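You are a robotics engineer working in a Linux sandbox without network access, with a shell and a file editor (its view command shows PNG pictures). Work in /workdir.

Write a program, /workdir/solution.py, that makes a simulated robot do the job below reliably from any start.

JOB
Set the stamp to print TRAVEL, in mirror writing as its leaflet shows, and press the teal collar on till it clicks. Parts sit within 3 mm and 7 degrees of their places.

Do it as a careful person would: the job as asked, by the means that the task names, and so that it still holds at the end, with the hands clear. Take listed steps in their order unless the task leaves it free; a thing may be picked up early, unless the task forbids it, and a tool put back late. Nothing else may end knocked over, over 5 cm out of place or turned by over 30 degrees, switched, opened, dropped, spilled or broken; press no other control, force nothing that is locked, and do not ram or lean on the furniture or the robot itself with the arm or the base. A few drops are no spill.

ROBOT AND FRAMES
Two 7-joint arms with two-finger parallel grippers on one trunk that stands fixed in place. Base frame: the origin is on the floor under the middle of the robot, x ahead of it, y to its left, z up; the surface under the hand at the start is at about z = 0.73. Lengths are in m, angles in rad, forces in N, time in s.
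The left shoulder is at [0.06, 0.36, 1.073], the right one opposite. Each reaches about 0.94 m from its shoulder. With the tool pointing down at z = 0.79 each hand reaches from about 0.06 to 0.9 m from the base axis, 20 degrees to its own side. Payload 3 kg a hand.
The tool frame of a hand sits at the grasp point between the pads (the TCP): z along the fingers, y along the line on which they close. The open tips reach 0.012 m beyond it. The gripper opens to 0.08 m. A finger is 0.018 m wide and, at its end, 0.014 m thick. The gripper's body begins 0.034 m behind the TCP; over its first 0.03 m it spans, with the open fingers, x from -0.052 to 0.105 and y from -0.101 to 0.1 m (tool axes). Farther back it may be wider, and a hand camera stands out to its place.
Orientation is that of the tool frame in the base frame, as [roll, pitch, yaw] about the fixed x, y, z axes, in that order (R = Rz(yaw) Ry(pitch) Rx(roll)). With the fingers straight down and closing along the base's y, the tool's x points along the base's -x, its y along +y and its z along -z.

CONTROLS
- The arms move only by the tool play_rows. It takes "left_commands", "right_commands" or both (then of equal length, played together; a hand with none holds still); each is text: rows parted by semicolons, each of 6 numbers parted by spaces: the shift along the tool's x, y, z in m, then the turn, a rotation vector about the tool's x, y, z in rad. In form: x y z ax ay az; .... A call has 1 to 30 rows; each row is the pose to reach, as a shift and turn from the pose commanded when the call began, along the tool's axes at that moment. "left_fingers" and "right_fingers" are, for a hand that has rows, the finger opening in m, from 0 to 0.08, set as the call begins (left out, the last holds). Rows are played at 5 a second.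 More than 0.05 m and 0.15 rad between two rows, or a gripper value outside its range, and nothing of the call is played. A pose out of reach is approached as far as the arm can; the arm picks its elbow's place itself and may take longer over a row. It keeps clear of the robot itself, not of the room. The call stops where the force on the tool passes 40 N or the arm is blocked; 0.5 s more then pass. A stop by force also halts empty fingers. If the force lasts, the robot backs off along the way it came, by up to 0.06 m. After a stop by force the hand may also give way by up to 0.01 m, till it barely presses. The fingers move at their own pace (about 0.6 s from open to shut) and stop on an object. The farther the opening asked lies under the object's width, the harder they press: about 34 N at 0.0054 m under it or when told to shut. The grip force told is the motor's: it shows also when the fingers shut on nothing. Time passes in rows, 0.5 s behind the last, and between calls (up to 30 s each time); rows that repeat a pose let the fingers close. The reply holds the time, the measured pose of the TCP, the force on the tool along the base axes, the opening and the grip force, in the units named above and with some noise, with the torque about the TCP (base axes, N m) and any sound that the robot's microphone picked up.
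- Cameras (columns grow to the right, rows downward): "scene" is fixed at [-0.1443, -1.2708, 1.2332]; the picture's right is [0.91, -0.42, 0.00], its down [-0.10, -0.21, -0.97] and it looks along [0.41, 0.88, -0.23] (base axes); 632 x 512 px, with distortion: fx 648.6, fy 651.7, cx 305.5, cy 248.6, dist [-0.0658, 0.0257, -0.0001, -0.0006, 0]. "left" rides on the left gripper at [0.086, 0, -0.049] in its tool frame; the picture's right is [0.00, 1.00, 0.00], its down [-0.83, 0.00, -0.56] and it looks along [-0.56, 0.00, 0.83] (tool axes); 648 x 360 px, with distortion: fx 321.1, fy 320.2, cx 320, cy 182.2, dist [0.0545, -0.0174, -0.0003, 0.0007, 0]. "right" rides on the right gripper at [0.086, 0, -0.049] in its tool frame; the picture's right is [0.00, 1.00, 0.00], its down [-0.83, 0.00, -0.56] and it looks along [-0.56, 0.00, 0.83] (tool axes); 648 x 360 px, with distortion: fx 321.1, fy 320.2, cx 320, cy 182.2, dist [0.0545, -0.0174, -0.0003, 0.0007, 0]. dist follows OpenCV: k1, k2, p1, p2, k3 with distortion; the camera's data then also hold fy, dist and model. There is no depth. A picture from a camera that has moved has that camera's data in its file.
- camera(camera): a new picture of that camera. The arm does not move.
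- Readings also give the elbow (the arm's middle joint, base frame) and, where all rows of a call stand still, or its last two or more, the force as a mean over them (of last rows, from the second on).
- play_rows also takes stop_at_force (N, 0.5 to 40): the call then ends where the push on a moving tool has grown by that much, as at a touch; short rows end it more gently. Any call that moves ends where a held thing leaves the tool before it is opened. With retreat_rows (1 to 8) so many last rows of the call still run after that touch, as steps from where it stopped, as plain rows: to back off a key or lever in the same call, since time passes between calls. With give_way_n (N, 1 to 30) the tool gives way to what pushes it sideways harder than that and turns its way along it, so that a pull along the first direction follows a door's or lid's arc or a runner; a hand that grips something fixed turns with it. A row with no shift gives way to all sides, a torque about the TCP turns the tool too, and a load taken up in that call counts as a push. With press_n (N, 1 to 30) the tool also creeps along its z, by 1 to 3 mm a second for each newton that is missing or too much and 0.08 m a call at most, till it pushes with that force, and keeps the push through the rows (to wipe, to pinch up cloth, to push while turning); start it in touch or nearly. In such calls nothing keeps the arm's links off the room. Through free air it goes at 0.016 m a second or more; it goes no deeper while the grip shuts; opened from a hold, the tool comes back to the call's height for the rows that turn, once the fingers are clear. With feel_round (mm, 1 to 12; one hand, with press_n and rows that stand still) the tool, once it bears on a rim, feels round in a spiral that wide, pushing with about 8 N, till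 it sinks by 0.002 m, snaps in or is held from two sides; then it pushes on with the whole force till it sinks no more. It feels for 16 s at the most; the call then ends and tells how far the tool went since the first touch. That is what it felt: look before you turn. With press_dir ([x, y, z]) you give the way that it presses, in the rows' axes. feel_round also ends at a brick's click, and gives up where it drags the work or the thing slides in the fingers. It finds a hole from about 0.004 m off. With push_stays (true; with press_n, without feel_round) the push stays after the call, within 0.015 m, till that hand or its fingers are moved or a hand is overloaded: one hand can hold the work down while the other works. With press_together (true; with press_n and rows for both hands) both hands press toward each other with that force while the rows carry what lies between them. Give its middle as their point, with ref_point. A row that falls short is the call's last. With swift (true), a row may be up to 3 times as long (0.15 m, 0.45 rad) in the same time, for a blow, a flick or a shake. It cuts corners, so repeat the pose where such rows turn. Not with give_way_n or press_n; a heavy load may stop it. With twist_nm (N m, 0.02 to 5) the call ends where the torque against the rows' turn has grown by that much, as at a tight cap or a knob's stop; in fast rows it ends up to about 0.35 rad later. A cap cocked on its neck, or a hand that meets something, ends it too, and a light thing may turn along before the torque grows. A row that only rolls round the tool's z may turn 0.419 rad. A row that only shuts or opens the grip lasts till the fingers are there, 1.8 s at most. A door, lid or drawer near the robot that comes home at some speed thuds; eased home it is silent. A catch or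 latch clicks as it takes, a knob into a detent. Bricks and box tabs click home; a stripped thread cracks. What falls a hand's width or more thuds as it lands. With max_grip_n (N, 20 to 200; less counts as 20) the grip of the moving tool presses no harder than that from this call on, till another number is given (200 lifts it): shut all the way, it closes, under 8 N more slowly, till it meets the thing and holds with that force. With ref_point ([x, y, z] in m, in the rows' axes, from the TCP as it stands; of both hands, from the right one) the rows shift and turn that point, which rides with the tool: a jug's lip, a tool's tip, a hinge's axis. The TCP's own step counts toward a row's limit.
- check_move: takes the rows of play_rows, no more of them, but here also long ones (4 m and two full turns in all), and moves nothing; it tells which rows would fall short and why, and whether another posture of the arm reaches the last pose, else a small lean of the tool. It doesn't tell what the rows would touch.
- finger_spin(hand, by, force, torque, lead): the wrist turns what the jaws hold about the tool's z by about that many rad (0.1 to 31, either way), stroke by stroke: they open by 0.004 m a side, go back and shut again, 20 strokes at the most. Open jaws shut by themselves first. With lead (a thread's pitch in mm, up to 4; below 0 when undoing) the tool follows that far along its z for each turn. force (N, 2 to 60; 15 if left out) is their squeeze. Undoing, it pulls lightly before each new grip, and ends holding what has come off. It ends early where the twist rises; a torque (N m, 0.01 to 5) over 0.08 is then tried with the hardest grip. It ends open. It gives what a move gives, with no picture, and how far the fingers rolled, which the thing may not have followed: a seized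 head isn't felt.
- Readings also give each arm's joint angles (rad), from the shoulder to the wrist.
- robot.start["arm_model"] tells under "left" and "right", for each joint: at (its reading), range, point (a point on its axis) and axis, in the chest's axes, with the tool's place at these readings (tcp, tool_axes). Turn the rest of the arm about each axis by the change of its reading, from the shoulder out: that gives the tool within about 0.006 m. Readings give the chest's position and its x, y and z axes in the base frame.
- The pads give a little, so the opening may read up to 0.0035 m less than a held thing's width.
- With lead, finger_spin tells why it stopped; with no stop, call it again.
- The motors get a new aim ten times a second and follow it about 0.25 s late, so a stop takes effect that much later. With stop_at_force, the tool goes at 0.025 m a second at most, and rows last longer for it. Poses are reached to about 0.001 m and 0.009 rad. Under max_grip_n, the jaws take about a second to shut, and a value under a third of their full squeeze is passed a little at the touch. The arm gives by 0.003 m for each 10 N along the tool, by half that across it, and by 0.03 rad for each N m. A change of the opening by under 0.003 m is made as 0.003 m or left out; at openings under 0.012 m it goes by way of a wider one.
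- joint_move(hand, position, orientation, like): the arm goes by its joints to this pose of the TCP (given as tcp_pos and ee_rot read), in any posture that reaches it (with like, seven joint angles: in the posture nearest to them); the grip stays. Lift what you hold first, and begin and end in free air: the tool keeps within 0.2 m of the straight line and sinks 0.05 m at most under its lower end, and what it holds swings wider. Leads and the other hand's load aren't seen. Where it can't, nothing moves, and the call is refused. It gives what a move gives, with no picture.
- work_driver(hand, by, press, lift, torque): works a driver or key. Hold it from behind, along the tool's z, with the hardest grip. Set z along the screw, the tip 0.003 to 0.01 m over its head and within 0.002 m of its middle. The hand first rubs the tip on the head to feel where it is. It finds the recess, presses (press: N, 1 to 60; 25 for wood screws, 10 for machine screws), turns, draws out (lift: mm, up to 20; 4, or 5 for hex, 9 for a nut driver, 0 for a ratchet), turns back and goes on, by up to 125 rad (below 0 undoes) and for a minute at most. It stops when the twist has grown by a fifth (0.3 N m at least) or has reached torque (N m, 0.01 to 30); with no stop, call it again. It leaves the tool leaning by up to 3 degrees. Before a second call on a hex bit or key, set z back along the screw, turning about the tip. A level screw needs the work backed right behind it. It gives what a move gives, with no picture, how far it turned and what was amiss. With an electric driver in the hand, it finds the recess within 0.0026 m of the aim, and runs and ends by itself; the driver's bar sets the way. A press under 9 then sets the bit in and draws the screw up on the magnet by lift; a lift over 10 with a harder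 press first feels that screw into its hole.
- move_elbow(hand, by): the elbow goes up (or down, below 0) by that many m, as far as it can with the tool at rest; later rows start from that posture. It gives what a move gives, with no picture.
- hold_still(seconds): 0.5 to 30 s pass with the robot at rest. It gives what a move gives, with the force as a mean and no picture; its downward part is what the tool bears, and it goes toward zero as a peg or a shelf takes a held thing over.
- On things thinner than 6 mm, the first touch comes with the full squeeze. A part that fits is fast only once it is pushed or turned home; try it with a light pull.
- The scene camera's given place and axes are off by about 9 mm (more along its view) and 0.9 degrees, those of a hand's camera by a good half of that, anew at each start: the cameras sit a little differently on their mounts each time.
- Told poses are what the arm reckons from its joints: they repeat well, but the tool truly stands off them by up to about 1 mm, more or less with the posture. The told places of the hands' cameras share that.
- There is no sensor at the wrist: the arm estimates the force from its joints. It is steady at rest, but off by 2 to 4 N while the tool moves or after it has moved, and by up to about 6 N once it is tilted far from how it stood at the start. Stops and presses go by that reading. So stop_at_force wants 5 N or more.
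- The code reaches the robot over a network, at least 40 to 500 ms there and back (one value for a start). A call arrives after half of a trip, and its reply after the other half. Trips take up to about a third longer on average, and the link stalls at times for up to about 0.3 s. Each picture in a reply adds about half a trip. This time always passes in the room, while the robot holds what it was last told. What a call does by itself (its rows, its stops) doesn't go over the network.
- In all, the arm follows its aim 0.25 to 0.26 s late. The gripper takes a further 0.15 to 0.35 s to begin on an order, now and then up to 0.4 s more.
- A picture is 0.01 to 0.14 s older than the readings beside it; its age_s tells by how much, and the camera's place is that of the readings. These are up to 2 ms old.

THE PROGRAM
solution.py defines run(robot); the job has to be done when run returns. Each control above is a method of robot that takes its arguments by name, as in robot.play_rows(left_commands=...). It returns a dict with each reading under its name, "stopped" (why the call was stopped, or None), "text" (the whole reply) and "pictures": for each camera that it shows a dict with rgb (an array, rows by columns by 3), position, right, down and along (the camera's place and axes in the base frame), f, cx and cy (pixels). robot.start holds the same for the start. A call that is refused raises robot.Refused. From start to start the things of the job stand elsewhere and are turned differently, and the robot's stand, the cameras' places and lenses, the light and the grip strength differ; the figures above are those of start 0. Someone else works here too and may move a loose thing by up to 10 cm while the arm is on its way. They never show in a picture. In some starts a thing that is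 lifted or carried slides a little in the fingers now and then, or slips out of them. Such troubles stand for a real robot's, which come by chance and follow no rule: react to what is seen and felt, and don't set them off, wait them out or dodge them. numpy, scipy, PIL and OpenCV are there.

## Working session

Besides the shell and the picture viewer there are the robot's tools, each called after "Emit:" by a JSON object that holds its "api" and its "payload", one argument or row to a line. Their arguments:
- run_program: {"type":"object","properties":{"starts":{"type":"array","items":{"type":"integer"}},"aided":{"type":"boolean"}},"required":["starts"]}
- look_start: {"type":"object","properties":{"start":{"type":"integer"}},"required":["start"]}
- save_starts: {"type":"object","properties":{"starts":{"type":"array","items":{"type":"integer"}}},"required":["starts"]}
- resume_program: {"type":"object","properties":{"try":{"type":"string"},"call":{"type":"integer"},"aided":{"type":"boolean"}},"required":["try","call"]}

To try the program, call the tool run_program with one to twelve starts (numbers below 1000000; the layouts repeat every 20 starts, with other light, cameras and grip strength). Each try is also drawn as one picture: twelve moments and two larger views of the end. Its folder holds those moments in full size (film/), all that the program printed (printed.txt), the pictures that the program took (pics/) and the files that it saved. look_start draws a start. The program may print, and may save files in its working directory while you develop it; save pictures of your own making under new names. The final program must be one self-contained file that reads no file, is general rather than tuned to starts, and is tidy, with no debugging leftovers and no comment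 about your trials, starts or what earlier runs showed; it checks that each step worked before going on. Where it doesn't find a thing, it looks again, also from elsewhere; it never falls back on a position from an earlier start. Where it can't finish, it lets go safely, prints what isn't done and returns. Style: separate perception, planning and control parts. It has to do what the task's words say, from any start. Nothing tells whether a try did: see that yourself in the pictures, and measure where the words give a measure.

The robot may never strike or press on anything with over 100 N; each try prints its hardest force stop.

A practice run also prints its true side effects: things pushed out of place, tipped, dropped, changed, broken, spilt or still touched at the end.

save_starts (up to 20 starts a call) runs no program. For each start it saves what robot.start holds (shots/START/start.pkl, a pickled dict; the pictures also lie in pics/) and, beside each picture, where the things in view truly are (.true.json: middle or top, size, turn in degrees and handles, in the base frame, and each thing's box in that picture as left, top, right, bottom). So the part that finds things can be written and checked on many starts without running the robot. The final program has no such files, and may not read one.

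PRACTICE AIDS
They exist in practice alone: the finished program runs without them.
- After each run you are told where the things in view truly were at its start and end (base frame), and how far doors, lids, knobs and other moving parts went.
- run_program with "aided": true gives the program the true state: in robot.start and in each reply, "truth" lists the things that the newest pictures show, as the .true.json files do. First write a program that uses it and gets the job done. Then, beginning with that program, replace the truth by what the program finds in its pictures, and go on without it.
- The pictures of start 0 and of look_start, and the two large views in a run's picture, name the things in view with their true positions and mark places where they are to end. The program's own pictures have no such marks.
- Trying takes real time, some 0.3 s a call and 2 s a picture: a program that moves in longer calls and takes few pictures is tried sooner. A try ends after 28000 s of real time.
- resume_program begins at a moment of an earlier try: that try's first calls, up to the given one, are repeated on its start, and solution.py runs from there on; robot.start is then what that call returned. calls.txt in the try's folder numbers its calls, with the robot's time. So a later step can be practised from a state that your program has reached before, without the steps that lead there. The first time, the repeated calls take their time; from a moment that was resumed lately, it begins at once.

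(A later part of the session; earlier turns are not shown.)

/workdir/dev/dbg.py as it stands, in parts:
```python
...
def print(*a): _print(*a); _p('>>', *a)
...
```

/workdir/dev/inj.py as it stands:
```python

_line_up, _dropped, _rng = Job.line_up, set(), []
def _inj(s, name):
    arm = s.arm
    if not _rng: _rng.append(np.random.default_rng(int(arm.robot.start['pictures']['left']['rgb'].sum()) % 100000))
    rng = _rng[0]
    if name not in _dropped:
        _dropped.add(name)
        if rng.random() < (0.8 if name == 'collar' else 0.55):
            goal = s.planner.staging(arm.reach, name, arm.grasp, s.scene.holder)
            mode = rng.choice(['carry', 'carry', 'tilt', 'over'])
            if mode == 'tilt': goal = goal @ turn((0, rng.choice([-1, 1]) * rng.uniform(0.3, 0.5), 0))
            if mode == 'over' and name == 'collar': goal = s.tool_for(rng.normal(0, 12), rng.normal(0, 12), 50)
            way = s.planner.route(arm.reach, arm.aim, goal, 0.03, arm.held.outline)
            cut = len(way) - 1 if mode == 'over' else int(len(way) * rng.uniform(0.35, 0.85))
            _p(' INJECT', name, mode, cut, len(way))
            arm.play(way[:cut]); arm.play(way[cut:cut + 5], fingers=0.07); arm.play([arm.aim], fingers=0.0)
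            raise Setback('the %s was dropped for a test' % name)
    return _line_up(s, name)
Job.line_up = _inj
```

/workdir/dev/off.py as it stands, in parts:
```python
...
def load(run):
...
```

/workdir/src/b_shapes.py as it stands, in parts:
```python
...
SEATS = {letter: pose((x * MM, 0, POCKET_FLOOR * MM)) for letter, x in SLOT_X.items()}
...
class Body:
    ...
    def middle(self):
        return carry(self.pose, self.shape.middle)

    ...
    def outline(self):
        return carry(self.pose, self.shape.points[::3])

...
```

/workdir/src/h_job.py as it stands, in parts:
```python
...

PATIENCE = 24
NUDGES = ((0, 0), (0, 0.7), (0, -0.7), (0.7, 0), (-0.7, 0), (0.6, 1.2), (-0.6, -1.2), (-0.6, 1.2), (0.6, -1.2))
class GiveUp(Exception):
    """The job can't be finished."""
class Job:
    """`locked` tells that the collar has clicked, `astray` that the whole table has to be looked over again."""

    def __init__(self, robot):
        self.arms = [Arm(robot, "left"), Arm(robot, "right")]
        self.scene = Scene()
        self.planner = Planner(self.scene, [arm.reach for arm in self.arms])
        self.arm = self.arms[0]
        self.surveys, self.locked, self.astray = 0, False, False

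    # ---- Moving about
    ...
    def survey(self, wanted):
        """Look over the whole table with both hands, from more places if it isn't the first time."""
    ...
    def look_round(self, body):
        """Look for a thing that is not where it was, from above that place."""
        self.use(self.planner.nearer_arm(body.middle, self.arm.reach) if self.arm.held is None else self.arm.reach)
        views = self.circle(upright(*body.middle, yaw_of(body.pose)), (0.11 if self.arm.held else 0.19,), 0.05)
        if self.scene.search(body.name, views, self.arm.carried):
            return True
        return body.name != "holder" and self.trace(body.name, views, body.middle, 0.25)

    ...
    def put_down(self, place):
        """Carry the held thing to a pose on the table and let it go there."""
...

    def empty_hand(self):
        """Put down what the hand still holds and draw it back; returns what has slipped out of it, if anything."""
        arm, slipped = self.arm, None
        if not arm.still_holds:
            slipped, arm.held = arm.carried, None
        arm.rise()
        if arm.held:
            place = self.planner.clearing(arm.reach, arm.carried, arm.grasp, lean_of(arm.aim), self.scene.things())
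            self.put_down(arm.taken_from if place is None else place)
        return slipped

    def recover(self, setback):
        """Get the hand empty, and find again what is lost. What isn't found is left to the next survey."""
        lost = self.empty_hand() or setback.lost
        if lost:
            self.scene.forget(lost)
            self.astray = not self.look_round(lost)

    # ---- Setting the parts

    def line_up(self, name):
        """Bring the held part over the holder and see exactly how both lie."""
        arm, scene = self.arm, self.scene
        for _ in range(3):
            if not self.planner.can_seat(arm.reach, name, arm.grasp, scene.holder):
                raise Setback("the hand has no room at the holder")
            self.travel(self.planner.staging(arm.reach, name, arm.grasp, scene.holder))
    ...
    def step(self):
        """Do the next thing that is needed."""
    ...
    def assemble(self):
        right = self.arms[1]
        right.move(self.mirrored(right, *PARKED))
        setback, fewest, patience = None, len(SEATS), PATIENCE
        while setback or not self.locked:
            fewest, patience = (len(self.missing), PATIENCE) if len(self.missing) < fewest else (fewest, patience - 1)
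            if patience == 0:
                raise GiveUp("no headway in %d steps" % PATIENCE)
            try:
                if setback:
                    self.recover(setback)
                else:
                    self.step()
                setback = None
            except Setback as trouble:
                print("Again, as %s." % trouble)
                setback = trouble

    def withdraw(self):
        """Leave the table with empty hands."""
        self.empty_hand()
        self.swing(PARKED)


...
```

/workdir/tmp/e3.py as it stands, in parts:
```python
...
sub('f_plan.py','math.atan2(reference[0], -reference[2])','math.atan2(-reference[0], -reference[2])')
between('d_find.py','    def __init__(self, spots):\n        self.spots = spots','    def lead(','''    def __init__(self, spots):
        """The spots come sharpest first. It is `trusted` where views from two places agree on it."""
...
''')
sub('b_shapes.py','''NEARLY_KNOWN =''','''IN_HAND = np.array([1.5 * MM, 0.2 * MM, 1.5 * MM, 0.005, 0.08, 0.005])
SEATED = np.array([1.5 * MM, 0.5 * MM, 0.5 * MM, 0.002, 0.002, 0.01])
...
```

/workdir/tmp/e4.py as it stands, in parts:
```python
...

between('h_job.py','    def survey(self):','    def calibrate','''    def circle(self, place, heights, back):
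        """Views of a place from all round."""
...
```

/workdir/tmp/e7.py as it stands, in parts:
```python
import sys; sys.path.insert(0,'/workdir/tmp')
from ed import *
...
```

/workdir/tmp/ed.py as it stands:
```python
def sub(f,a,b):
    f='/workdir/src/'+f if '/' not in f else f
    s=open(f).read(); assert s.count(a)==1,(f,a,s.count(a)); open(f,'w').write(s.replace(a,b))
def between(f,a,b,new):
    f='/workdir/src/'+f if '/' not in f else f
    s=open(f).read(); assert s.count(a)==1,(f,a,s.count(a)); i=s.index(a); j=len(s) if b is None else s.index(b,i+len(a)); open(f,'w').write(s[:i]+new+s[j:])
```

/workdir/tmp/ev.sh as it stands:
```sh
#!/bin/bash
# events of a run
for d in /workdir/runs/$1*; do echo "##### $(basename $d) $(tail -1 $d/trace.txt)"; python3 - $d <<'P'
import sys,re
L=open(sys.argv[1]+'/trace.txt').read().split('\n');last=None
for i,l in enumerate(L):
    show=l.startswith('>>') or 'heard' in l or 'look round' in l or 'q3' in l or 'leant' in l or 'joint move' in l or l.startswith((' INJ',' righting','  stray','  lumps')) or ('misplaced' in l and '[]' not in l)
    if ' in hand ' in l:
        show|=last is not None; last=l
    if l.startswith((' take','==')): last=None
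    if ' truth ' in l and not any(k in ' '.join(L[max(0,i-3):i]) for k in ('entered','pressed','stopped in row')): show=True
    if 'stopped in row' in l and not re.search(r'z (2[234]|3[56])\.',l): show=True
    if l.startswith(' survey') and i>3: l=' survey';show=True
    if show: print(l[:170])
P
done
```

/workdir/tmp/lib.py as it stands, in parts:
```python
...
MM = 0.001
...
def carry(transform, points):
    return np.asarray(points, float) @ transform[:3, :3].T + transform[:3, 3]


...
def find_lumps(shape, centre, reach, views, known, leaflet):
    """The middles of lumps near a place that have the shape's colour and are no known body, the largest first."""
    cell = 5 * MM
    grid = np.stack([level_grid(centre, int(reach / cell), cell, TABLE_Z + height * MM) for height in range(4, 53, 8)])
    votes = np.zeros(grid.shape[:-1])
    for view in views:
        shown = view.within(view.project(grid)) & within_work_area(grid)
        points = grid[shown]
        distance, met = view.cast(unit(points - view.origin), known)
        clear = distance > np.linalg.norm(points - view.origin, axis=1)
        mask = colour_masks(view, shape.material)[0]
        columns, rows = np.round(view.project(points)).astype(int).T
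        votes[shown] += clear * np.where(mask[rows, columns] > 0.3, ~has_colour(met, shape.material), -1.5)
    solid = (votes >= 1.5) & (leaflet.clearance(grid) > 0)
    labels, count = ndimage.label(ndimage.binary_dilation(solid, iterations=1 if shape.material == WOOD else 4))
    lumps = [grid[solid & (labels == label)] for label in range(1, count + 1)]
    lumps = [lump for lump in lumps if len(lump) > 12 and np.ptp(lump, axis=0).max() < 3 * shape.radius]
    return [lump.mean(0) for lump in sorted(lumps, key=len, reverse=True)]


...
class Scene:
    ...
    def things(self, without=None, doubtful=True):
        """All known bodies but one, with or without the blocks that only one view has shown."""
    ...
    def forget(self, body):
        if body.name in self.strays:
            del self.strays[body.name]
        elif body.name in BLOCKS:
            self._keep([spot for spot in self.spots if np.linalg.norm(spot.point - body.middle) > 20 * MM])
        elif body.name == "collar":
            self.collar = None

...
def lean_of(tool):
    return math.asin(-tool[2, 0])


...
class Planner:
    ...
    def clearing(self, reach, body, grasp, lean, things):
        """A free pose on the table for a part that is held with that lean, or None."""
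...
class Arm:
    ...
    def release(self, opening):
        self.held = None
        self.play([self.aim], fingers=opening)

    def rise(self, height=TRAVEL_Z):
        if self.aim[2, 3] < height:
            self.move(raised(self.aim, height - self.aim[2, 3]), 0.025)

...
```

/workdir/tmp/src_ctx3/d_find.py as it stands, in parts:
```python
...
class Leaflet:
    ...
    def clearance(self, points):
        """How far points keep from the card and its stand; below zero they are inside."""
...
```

Emit:
{"api": "run_program", "payload": {
  "starts": [129,130],
  "aided": true
}}

```text
start 129: the program ran to its end; ended at 1667 s after 644 calls; force stops 0; side effects: none; picture: runs/015_start129/film.png
truly, at the start (base frame, m): type holder middle [0.464, -0.201, 0.743], turned -99.0 degrees; letter l block middle [0.598, 0.292, 0.744], turned 29.0 degrees; letter e block middle [0.679, 0.318, 0.744], turned 38.0 degrees; letter v block middle [0.433, -0.098, 0.744], turned 175.0 degrees; letter a block middle [0.423, -0.025, 0.744], turned 36.0 degrees; letter r block middle [0.37, 0.049, 0.744], turned 178.0 degrees; letter t block middle [0.414, 0.128, 0.744], turned 32.0 degrees; locking collar middle [0.525, 0.185, 0.734], turned 66.0 degrees; letter s block middle [0.502, 0.315, 0.744], turned -85.0 degrees; letter o block middle [0.552, -0.24, 0.744], turned -96.0 degrees; stamp leaflet middle [0.762, 0.027, 0.863], turned -103.0 degrees
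truly, at the end (base frame, m): type holder middle [0.464, -0.202, 0.743], turned -99.0 degrees; letter l block middle [0.458, -0.244, 0.756], turned 81.0 degrees; letter e block middle [0.46, -0.228, 0.756], turned 82.0 degrees; letter v block middle [0.462, -0.211, 0.756], turned 82.0 degrees; letter a block middle [0.465, -0.193, 0.756], turned 82.0 degrees; letter r block middle [0.468, -0.176, 0.756], turned 82.0 degrees; letter t block middle [0.47, -0.16, 0.756], turned 82.0 degrees; locking collar middle [0.464, -0.202, 0.755], turned 82.0 degrees; tape hub middle [0.4, -0.487, 0.757], turned -90.0 degrees; tape hub middle [0.484, -0.487, 0.757], turned -90.0 degrees; tape hub middle [0.4, -0.403, 0.757], turned -90.0 degrees; tape hub middle [0.484, -0.403, 0.757], turned -90.0 degrees; hub block middle [0.442, -0.445, 0.739], turned -90.0 degrees; letter s block middle [0.502, 0.315, 0.744], turned -85.0 degrees; dispenser leaflet middle [0.731, -0.66, 0.863], turned -90.0 degrees; letter o block middle [0.552, -0.24, 0.744], turned -96.0 degrees
Again, as the T was dropped for a test.
Again, as the T slipped out of the fingers.
Again, as the right arm did not get where it was sent.
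Again, as the hand has no room at the T.
Again, as the fingers met something on the way to the T.
Again, as the fingers met something on the way to the T.
Again, as the fingers met something on the way to the T.
Again, as the fingers did not find the R.
Again, as the R was dropped for a test.
Again, as the R slipped out of the fingers.
Again, as the R has slid in the fingers.
Again, as the V was dropped for a test.
Again, as the L slipped out of the fingers.
Again, as the collar was dropped for a test.
The stamp is set to TRAVEL and its collar has clicked.

start 130: the program ran to its end; ended at 1560 s after 598 calls; force stops 0; side effects: none; picture: runs/015_start130/film.png
truly, at the start (base frame, m): type holder middle [0.454, -0.071, 0.743], turned 7.0 degrees; letter l block middle [0.537, 0.154, 0.744], turned -104.0 degrees; letter e block middle [0.459, 0.198, 0.744], turned -28.0 degrees; letter v block middle [0.565, 0.097, 0.744], turned 148.0 degrees; letter a block middle [0.306, 0.254, 0.744], turned -127.0 degrees; letter r block middle [0.334, 0.149, 0.744], turned 84.0 degrees; letter t block middle [0.623, 0.446, 0.744], turned -40.0 degrees; locking collar middle [0.433, 0.067, 0.734], turned -169.0 degrees; letter o block middle [0.552, -0.14, 0.744], turned -96.0 degrees; letter s block middle [0.502, 0.415, 0.744], turned -85.0 degrees; tape hub middle [0.484, -0.303, 0.757], turned -90.0 degrees; stamp leaflet middle [0.713, 0.154, 0.863], turned -89.0 degrees; hub block middle [0.442, -0.345, 0.739], turned -90.0 degrees
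truly, at the end (base frame, m): type holder middle [0.454, -0.071, 0.743], turned 7.0 degrees; letter l block middle [0.412, -0.076, 0.756], turned 6.0 degrees; letter e block middle [0.429, -0.074, 0.756], turned 6.0 degrees; letter v block middle [0.445, -0.072, 0.756], turned 6.0 degrees; letter a block middle [0.463, -0.07, 0.756], turned 7.0 degrees; letter r block middle [0.48, -0.068, 0.756], turned 7.0 degrees; letter t block middle [0.497, -0.066, 0.756], turned 6.0 degrees; locking collar middle [0.454, -0.071, 0.755], turned -173.0 degrees; tape hub middle [0.4, -0.387, 0.757], turned -90.0 degrees; tape hub middle [0.484, -0.387, 0.757], turned -90.0 degrees; letter s block middle [0.502, 0.415, 0.744], turned -85.0 degrees; hub block middle [0.442, -0.345, 0.739], turned -90.0 degrees; tape hub middle [0.4, -0.303, 0.757], turned -90.0 degrees; tape hub middle [0.484, -0.303, 0.757], turned -90.0 degrees; dispenser leaflet middle [0.731, -0.56, 0.863], turned -90.0 degrees
Again, as the T was dropped for a test.
Again, as the A was dropped for a test.
Again, as the E was dropped for a test.
Again, as the collar was dropped for a test.
The stamp is set to TRAVEL and its collar has clicked.
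```

```bash
cd /workdir && tmp/ev.sh 015; python3 - <<'E'
import json,glob
for s in range(20):
    th={}
    hubs=[]
    for c in ('scene','left','right'):
        for t in json.load(open(f'shots/{s}/pics/000_{c}.true.json'))['things']:
            th[t['name']]=t
    if s==0: print([th[k] for k in th if 'hub' in k])
    if 'hub block' in th:
        h=th['hub block']['centre']
        print(s,h,sorted((round(((t['centre'][0]-h[0])**2+(t['centre'][1]-h[1])**2)**.5,3),k[:8]) for k,t in th.items() if k.startswith(('letter','type','lock')))[:2])
E
```

```text
##### 015_start129 cpu 153
 INJECT T carry 19 26
     #46 t 140 in hand T [-47.9  15.2  41.3] tilt 0
>> Again, as the T was dropped for a test.
 look round T
     #48 t 148 truth T ([0.454, -0.159, 0.764], 73.0, 0)
  lumps #56 p20 [[454.0, -159.0, 762.0]]
  lumps #65 p24 [[454.0, -159.0, 760.0]]
  stray T mid [ 454. -159.  763.] up [-0. -0.  1.] low 20.2
 righting side -1 axis 1 lean 0 -> 0 z 43 cost 0.0 to T mid [514. -69. 743.] up [ 0. -0.  1.] low 0.0
     #69 t 211 in hand T [-0.1  0.8  9.8] tilt 0
     #83 t 236 in hand T [ 0.6 -6.3 41.7] tilt 33
>> Again, as the T slipped out of the fingers.
     #84 t 237 truth T ([0.471, -0.163, 0.759], 81.0, 19)
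   #84 t 237 z 72.6 F [-0.8, -1.5, 0.8] w 0.0 stopped in row 1 (right hand): the held thing left the tool; the commanded  
>> Again, as the right arm did not get where it was sent.
 survey
>> Again, as the hand has no room at the T.
 look round T
  lumps #151 p55 [[470.0, -163.0, 757.0]]
  lumps #160 p59 [[471.0, -163.0, 756.0]]
  stray T mid [ 470. -164.  758.] up [0.   0.33 0.94] low 11.8
 righting side 1 axis 0 lean -10 -> -29 z 34 cost 0.1 to T mid [526. -73. 743.] up [0. 0. 1.] low 0.0
   #163 t 481 z 39.3 F [-1.4, -0.2, 1.3] w 0.0296 stopped in row 9 (left hand): the force on the tool changed by as much as w 
>> Again, as the fingers met something on the way to the T.
 look round T
  lumps #172 p63 [[470.0, -163.0, 756.0]]
  lumps #181 p67 [[471.0, -163.0, 756.0]]
  stray T mid [ 470. -164.  758.] up [0.   0.33 0.94] low 11.7
 righting side 1 axis 0 lean -0 -> 19 z 33 cost 0.0 to T mid [526. -73. 743.] up [ 0. -0.  1.] low 0.0
   #183 t 542 z 39.1 F [-0.2, 0.9, 0.9] w 0.0298 stopped in row 9 (left hand): the force on the tool changed by as much as w 
>> Again, as the fingers met something on the way to the T.
 look round T
  lumps #193 p71 [[470.0, -163.0, 757.0]]
  lumps #202 p75 [[471.0, -163.0, 757.0]]
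  stray T mid [ 471. -164.  758.] up [0.   0.3  0.95] low 11.6
 righting side 1 axis 0 lean -10 -> -27 z 33 cost 0.1 to T mid [527. -73. 743.] up [-0.  0.  1.] low 0.0
     #205 t 618 truth T ([0.471, -0.163, 0.759], 81.0, 16)
   #205 t 618 z 39.8 F [-1.0, -0.4, 1.9] w 0.0298 stopped in row 9 (left hand): the force on the tool changed by as much as w 
>> Again, as the fingers met something on the way to the T.
 look round T
  lumps #214 p79 [[469.0, -163.0, 756.0]]
  lumps #223 p83 [[470.0, -164.0, 755.0]]
  stray T mid [ 470. -164.  755.] up [ 0.02 -0.01  1.  ] low 11.5
 righting side 1 axis 1 lean -0 -> 1 z 35 cost 0.0 to T mid [530. -74. 743.] up [-0.  0.  1.] low 0.0
     #258 t 754 truth R ([0.316, 0.073, 0.744], -176.0, 0)
     #259 t 757 truth R ([0.287, 0.085, 0.744], -174.0, 0)
>> Again, as the fingers did not find the R.
 look round R
 INJECT R carry 19 26
     #281 t 805 in hand R [ -7.  104.2  62.5] tilt 100
>> Again, as the R was dropped for a test.
 look round R
     #283 t 814 truth R ([0.356, -0.191, 0.743], 79.0, 100)
  lumps #291 p97 [[357.0, -191.0, 746.0]]
  lumps #300 p101 [[355.0, -190.0, 744.0]]
  stray R mid [ 355. -190.  742.] up [-0.    0.99 -0.17] low -0.4
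 righting side -1 axis 0 lean 26 -> -46 z 16 cost 0.2 to R mid [508. -53. 748.] up [-0.    0.46  0.89] low 0.0
     #304 t 874 in hand R [20.6  0.1 37.2] tilt 100
   #304 t 874 z 55.5 F [-1.2, -0.5, 1.3] w 0.0 stopped in row 3 (right hand): the held thing left the tool; the commanded  
>> Again, as the R slipped out of the fingers.
 look round R
  lumps #314 p105 [[360.0, -191.0, 746.0], [231.0, -164.0, 737.0]]
  lumps #324 p109 [[359.0, -190.0, 744.0]]
  stray R mid [ 360. -190.  742.] up [ 0.    0.98 -0.18] low -0.6
 righting side -1 axis 0 lean 26 -> -46 z 22 cost 0.6 to R mid [513. -67. 748.] up [0.   0.47 0.88] low 0.0
     #330 t 950 in hand R [ 2.3 -0.3  8.7] tilt 100
     #331 t 957 in hand R [2.7 0.3 8.8] tilt 31
     #332 t 958 in hand R [ 1.9 -0.2  9.1] tilt 28
 look round R
>> Again, as the R has slid in the fingers.
   #356 t 1022 z 30.4 F [-2.0, -2.2, 3.9] w 0.0212 stopped in row 5 (right hand): the force on the tool changed by as much as  
 INJECT V over 22 23
     #411 t 1114 in hand V [-1.2 -1.  44.9] tilt 20
>> Again, as the V was dropped for a test.
 look round V
     #413 t 1122 truth V ([0.462, -0.215, 0.76], 82.0, 20)
  lumps #421 p127 [[461.0, -215.0, 756.0]]
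  lumps #430 p131 [[460.0, -216.0, 755.0]]
  stray V mid [ 462. -215.  758.] up [0.   0.34 0.94] low 11.7
 righting side -1 axis 1 lean -0 -> -0 z 38 cost 7.3 to V mid [ 569. -141.  743.] up [0. 0. 1.] low 0.0
     #433 t 1183 truth V ([0.463, -0.215, 0.757], 81.0, 2)
     #434 t 1184 in hand V [-0.3  0.9 11.5] tilt 2
     #435 t 1188 in hand V [-0.4  0.2 15.5] tilt 0
   #437 t 1192 z 29.5 F [-1.3, -2.8, 2.2] w 0.0212 stopped in row 5 (right hand): the force on the tool changed by as much as  
   #476 t 1266 z 26.0 F [-1.6, 1.3, 1.3] w 0.0147 stopped in row 9 (left hand): the force on the tool changed by as much as w 
   #516 t 1356 z 74.7 F [-1.8, 1.7, 0.1] w 0.0 stopped in row 17 (left hand): the held thing left the tool; the commanded  
>> Again, as the L slipped out of the fingers.
 look round L
  lumps #525 p149 [[571.0, 164.0, 742.0]]
  lumps #534 p153 [[572.0, 165.0, 740.0]]
  stray L mid [572. 164. 737.] up [ 1.   -0.    0.03] low -1.1
 righting side 1 axis 1 lean 26 -> -46 z 20 cost 5.8 to L mid [615. 148. 744.] up [ 0.28 -0.    0.96] low 0.0
     #537 t 1421 truth L ([0.577, 0.163, 0.738], -103.0, 90)
     #538 t 1422 in hand L [-7.2  0.8 17.8] tilt 90
     #539 t 1429 in hand L [-6.4  0.7 17.4] tilt 51
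     #540 t 1435 in hand L [-6.2  0.5 17.7] tilt 19
   #542 t 1439 z 33.1 F [-3.0, -0.4, 2.9] w 0.021 stopped in row 3 (left hand): the force on the tool changed by as much as w 
 look round L
  misplaced ['V']
 INJECT collar carry 22 28
     #592 t 1557 in hand collar [34.5  6.1 69.9] tilt 0
>> Again, as the collar was dropped for a test.
 look round collar
     #594 t 1566 truth collar ([0.413, -0.141, 0.734], 79.0, 0)
     #609 t 1599 truth collar ([0.426, -0.08, 0.734], 79.0, 0)
   #636 t 1650 z 33.3 F [-5.3, -0.5, 11.3] w 0.0451  ['heard: snap']
>> The stamp is set to TRAVEL and its collar has clicked.
##### 015_start130 cpu 121
 INJECT T carry 27 39
     #49 t 154 in hand T [-14.8   0.5  61.7] tilt 100
>> Again, as the T was dropped for a test.
 look round T
     #51 t 162 truth T ([0.472, -0.021, 0.743], -128.0, 100)
  lumps #59 p20 [[471.0, -20.0, 745.0]]
     #63 t 199 truth T ([0.51, 0.014, 0.743], -135.0, 100)
     #64 t 199 truth T ([0.533, 0.035, 0.743], -137.0, 100)
     #65 t 204 truth T ([0.54, 0.042, 0.743], -137.0, 100)
  lumps #68 p24 []
  stray None
  lumps #122 p48 [[540.0, 42.0, 744.0], [233.0, 240.0, 736.0], [645.0, 42.0, 782.0]]
  lumps #133 p52 [[540.0, 42.0, 746.0]]
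  stray T mid [540.  42. 743.] up [ 0.   -0.98 -0.19] low 0.0
 survey
 righting side -1 axis 0 lean -0 -> -11 z 17 cost 0.0 to T mid [562.   7. 744.] up [-0. -1. -0.] low 0.0
     #136 t 410 truth T ([0.541, 0.041, 0.743], -140.0, 100)
     #137 t 411 in hand T [-0.2 -1.   3. ] tilt 100
     #138 t 418 in hand T [-0.1  0.3  3.3] tilt 89
   #140 t 423 z 17.4 F [-0.8, -0.5, -1.0] w 0.0167 stopped in row 9 (right hand): the force on the tool changed by as much as  
 look round T
  lumps #150 p56 [[444.0, -234.0, 774.0], [556.0, 6.0, 746.0], [647.0, 12.0, 782.0]]
  lumps #159 p60 []
  stray None
  lumps #168 p64 [[557.0, 6.0, 745.0]]
  stray T mid [557.   6. 743.] up [-0.02 -0.99 -0.15] low -0.2
 righting side -1 axis 0 lean 26 -> -46 z 16 cost 0.3 to T mid [554.   7. 748.] up [ 0.   -0.45  0.89] low 0.0
     #173 t 525 in hand T [-1.   1.4  3.9] tilt 99
     #174 t 532 in hand T [-1.  -0.6  3.6] tilt 56
     #175 t 537 in hand T [ 0.3 -0.7  4.1] tilt 27
   #177 t 542 z 21.0 F [-0.6, 1.0, 2.6] w 0.0167 stopped in row 10 (right hand): the force on the tool changed by as much as 
 look round T
 INJECT A carry 29 49
     #268 t 732 in hand A [-50.6  21.2  61.9] tilt 94
>> Again, as the A was dropped for a test.
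 look round A
     #270 t 739 truth A ([0.41, 0.063, 0.744], 101.0, 94)
  lumps #277 p85 [[407.0, -227.0, 772.0], [411.0, 62.0, 746.0]]
  lumps #287 p89 []
  stray None
  lumps #298 p93 [[411.0, 63.0, 745.0]]
  stray A mid [411.  63. 744.] up [-0.9  -0.42 -0.08] low 0.1
 righting side 1 axis 2 lean -0 -> 25 z 22 cost 0.7 to A mid [348. 157. 739.] up [-1.  0.  0.] low 0.0
     #305 t 854 truth A ([0.409, 0.063, 0.745], 113.0, 88)
     #306 t 855 in hand A [ 0.4 -0.6  6.7] tilt 88
   #310 t 869 z 14.9 F [0.1, -1.2, 1.1] w 0.0275 stopped in row 10 (left hand): the force on the tool changed by as much as  
 look round A
  lumps #323 p97 [[347.0, 158.0, 743.0], [225.0, 385.0, 742.0], [226.0, 293.0, 735.0]]
  lumps #332 p101 [[347.0, 157.0, 743.0]]
  stray A mid [347. 157. 739.] up [-1.    0.01  0.01] low -0.5
 righting side 1 axis 1 lean -46 -> 26 z 17 cost 1.2 to A mid [337. 164. 745.] up [-0.3  -0.    0.95] low 0.0
     #335 t 950 truth A ([0.347, 0.157, 0.739], -145.0, 90)
     #336 t 951 in hand A [ 0.9 -0.1 11.4] tilt 90
     #337 t 958 in hand A [ 0.6 -0.4 12.3] tilt 48
     #338 t 963 in hand A [ 0.3 -0.4 12.1] tilt 19
   #340 t 968 z 27.1 F [0.3, -0.4, -0.6] w 0.0214 stopped in row 8 (left hand): the force on the tool changed by as much as w 
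 look round A
     q3 [2.005, -0.012] [0.137, 0.3601, 1.39] [-0.016, -0.3329, 1.3892]
     q3 [2.136, -0.012] [0.101, 0.191, 1.3491] [-0.016, -0.3329, 1.3892]
 INJECT E carry 16 22
     #408 t 1115 in hand E [-37.8  37.1  67.7] tilt 90
>> Again, as the E was dropped for a test.
 look round E
     #410 t 1124 truth E ([0.473, -0.03, 0.738], 179.0, 90)
  lumps #418 p115 [[472.0, -32.0, 744.0]]
  lumps #427 p119 [[473.0, -31.0, 744.0]]
  stray E mid [472. -30. 737.] up [-1.   -0.   -0.01] low -0.4
 righting side -1 axis 2 lean -10 -> -10 z 15 cost 0.6 to E mid [429. 165. 737.] up [-1. -0.  0.] low 0.0
     #436 t 1202 truth E ([0.473, -0.03, 0.738], -110.0, 90)
     #437 t 1203 in hand E [-0.7 -0.4  7.4] tilt 90
   #440 t 1213 z 14.7 F [-1.6, 1.9, 0.2] w 0.0275 stopped in row 9 (right hand): the force on the tool changed by as much as  
 look round E
  lumps #451 p123 [[430.0, 164.0, 743.0]]
  lumps #460 p127 [[430.0, 165.0, 742.0]]
  stray E mid [430. 165. 738.] up [-1.    0.   -0.01] low -0.1
 righting side -1 axis 1 lean 26 -> -46 z 17 cost 1.2 to E mid [419. 159. 744.] up [-0.32 -0.    0.95] low 0.0
     #463 t 1280 truth E ([0.431, 0.165, 0.738], -158.0, 90)
     #464 t 1281 in hand E [-2.2 -0.1 12.4] tilt 90
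     #465 t 1287 in hand E [-2.4 -0.8 12.7] tilt 18
   #467 t 1292 z 25.8 F [0.0, 2.0, 0.8] w 0.0211 stopped in row 10 (right hand): the force on the tool changed by as much as 
 look round E
 INJECT collar tilt 8 17
     #543 t 1450 in hand collar [14.3 81.2 70.2] tilt 0
>> Again, as the collar was dropped for a test.
 look round collar
     #545 t 1457 truth collar ([0.44, -0.012, 0.734], -170.0, 0)
     #563 t 1508 truth collar ([0.44, 0.018, 0.734], -170.0, 0)
   #590 t 1546 z 34.1 F [-5.8, 7.1, 20.6] w 0.0449  ['heard: snap']
>> The stamp is set to TRAVEL and its collar has clicked.
[]
2 [0.442, -0.345, 0.739] [(0.216, 'locking '), (0.233, 'letter o')]
3 [0.492, -0.545, 0.739] [(0.233, 'letter o'), (0.287, 'letter v')]
9 [0.442, -0.445, 0.739] [(0.233, 'letter o'), (0.245, 'type hol')]
10 [0.442, -0.345, 0.739] [(0.233, 'letter o'), (0.274, 'type hol')]
14 [0.442, -0.445, 0.739] [(0.233, 'letter o'), (0.242, 'locking ')]
17 [0.442, -0.495, 0.739] [(0.233, 'letter o'), (0.283, 'letter v')]
```

```bash
cd /workdir && sed -n '/INJECT R/,/INJECT V/p' runs/015_start129/trace.txt | cut -c1-170 | grep -v "fit #.*holder" | head -60
```

```text
 INJECT R carry 19 26
     #280 t 804 in hand R [-1.3  0.7 10. ] tilt 0
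     #281 t 805 in hand R [ -7.  104.2  62.5] tilt 100
>> Again, as the R was dropped for a test.
 look round R
     #283 t 814 truth R ([0.356, -0.191, 0.743], 79.0, 100)
  lumps #291 p97 [[357.0, -191.0, 746.0]]
  lumps #300 p101 [[355.0, -190.0, 744.0]]
  stray R mid [ 355. -190.  742.] up [-0.    0.99 -0.17] low -0.4
 righting side -1 axis 0 lean 26 -> -46 z 16 cost 0.2 to R mid [508. -53. 748.] up [-0.    0.46  0.89] low 0.0
  width 0.0164
     #304 t 874 in hand R [20.6  0.1 37.2] tilt 100
   #304 t 874 z 55.5 F [-1.2, -0.5, 1.3] w 0.0 stopped in row 3 (right hand): the held thing left the tool; the commanded  
>> Again, as the R slipped out of the fingers.
     #305 t 875 truth R ([0.36, -0.191, 0.743], 73.0, 100)
 look round R
  lumps #314 p105 [[360.0, -191.0, 746.0], [231.0, -164.0, 737.0]]
  lumps #324 p109 [[359.0, -190.0, 744.0]]
  stray R mid [ 360. -190.  742.] up [ 0.    0.98 -0.18] low -0.6
 righting side -1 axis 0 lean 26 -> -46 z 22 cost 0.6 to R mid [513. -67. 748.] up [0.   0.47 0.88] low 0.0
  width 0.0162
     #330 t 950 in hand R [ 2.3 -0.3  8.7] tilt 100
 put down (0.5152 -0.0615 6.5 yaw -27.1)
     #331 t 957 in hand R [2.7 0.3 8.8] tilt 31
     #332 t 958 in hand R [ 1.9 -0.2  9.1] tilt 28
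   #334 t 964 z 22.8 F [-3.1, -1.2, 2.4] w 0.0162 stopped in row 10 (right hand): the force on the tool changed by as much as 
     #335 t 966 truth R ([0.515, -0.063, 0.744], -27.0, 0)
 look round R
== R #345 t 989
 take right R (0.5154 -0.0627 0.0 yaw -25.0) heading -0 cost 0.0
    fit #348 p114 m 0.97 R 0.97 1.00 n180 [ -0.   -0.    0.1  -0.3   0.1 -33.3]
  width 0.0214
     #352 t 1014 in hand R [-2.3 -0.  16.2] tilt 1
    fit #353 p115 m 0.62 R 0.83 0.75 n114 [-0.1 -0.2 -5.3  1.1 18.3  0.3]
>> Again, as the R has slid in the fingers.
 put down (0.5659 -0.1542 0.0 yaw 22.1)
   #356 t 1022 z 30.4 F [-2.0, -2.2, 3.9] w 0.0212 stopped in row 5 (right hand): the force on the tool changed by as much as  
     #357 t 1023 truth R ([0.565, -0.154, 0.744], 22.0, 0)
== R #359 t 1025
 take right R (0.5655 -0.1545 0.0 yaw 25.0) heading -0 cost 0.0
    fit #361 p117 m 0.95 R 0.96 0.99 n178 [ -0.1  -0.    0.1  -0.4   0.1 -47.7]
  width 0.0214
     #366 t 1038 in hand R [-2.8  0.   9.8] tilt 0
    fit #367 p118 m 0.99 R 0.99 1.00 n68 [ 0.6 -0.1  0.5  2.1  4.7 -0.4]
  entered [23.5   0.92 23.96 -1.59  0.   -0.26]
  entered [23.23  0.67 12.46 -1.59  0.   -0.26]
     #377 t 1055 truth R ([0.468, -0.176, 0.756], 81.0, 0)
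    fit #380 p119 m 0.71 T 0.93 0.98 n145 [-0.4  0.2  0.2 -0.3  0.1 -2.2] | R 1.00
  misplaced []
== A #380 t 1058
 take right A (0.4234 -0.0260 0.0 yaw 35.0) heading -0 cost 0.0
    fit #382 p120 m 0.96 A 0.98 0.98 n183 [ 0.2  0.7  0.   0.1 -0.1 10.2]
  width 0.0214
     #386 t 1072 in hand A [-1.1  0.1  9.7] tilt 0
    fit #387 p121 m 0.41 A 0.72 0.57 n75 [-0.1  0.   0.4  0.6 -5.3 -0.1]
  entered [ 5.94  0.08 23.92 -1.59 -2.    1.13]
  entered [ 6.43  0.16 12.52 -1.59 -2.    0.13]
     #399 t 1091 truth A ([0.465, -0.193, 0.756], 81.0, 0)
    fit #402 p122 m 0.84 T 0.90 0.98 n145 [-0.4  0.4  0.1 -0.5  0.  -1.5] | R 1.00 | A 1.00
  misplaced []
```

View /workdir/runs/015_start129/film.png

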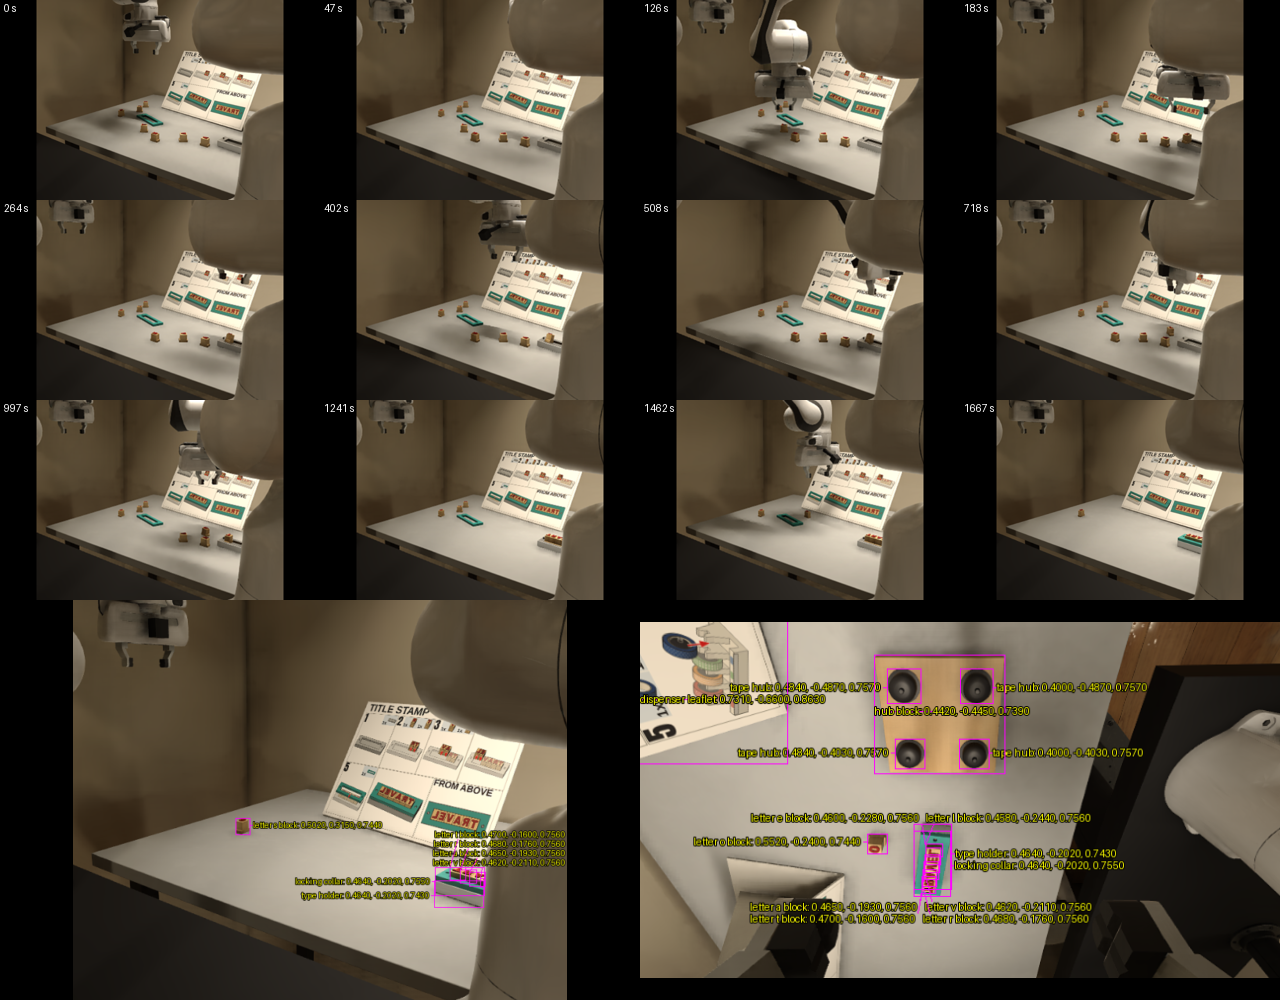

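```bash
cd /workdir && cat > tmp/e8.py <<'E'
import sys; sys.path.insert(0,'/workdir/tmp')
from ed import *
sub('b_shapes.py','''        return carry(self.pose, self.shape.points[::3])''','''        return carry(self.pose, np.concatenate([self.shape.points[::3], self.shape.corners]))''')
sub('d_find.py','''(leaflet.clearance(grid) > 0)''','''(leaflet.clearance(grid) > 8 * MM)''')
sub('d_find.py','''are no known body, the largest first."""''','''are no known body, the nearest first."""''')
sub('d_find.py','''    return [lump.mean(0) for lump in sorted(lumps, key=len, reverse=True)]''','''    return sorted((lump.mean(0) for lump in lumps), key=lambda middle: np.linalg.norm(middle[:2] - centre[:2]))''')
between('h_job.py','    def empty_hand','    # ---- Setting','''    def empty_hand(self):
        """Put down what the hand still holds, or note that it has slipped out, and draw the hand back."""
        arm = self.arm
        if arm.held and not arm.still_holds:
            self.lost = arm.carried
            arm.release(arm.grasp.opening)
        arm.rise()
        if arm.held:
            place = self.planner.clearing(arm.reach, arm.carried, arm.grasp, lean_of(arm.aim), self.scene.things())
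            self.put_down(arm.taken_from if place is None else place)

    def recover(self):
        """Get the hand empty, and find again what is lost. What isn't found nearby is left to a survey."""
        self.empty_hand()
        if self.lost:
            self.scene.forget(self.lost)
            self.astray, self.lost = not self.look_round(self.lost), None

''')
between('h_job.py','        setback, fewest, patience','    def withdraw','''        upset, fewest, patience = False, len(SEATS), PATIENCE
        while upset or not self.locked:
            fewest, patience = (len(self.missing), PATIENCE) if len(self.missing) < fewest else (fewest, patience - 1)
            if patience == 0:
                raise GiveUp("no headway in %d steps" % PATIENCE)
            try:
                if upset:
                    self.recover()
                else:
                    self.step()
                upset = False
            except Setback as setback:
                print("Again, as %s." % setback)
                upset, self.lost = True, setback.lost or self.lost

''')
sub('h_job.py','''        self.surveys, self.locked, self.astray = 0, False, False
''','''        self.surveys, self.locked, self.lost, self.astray = 0, False, None, False
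''')
sub('h_job.py','''    """`locked` tells that the collar has clicked, `astray` that the whole table has to be looked over again."""''',
'''    """Sets the stamp step by step.

    `locked` tells that the collar has clicked, `lost` is a body that has to be looked for, and `astray` tells
    that this failed, so that the whole table has to be looked over again.
    """''')
sub('h_job.py','PATIENCE = 24','PATIENCE = 30')
E
python3 tmp/e8.py; python3 build.py dev/dbg.py dev/inj.py
```

```text
(no output)
```

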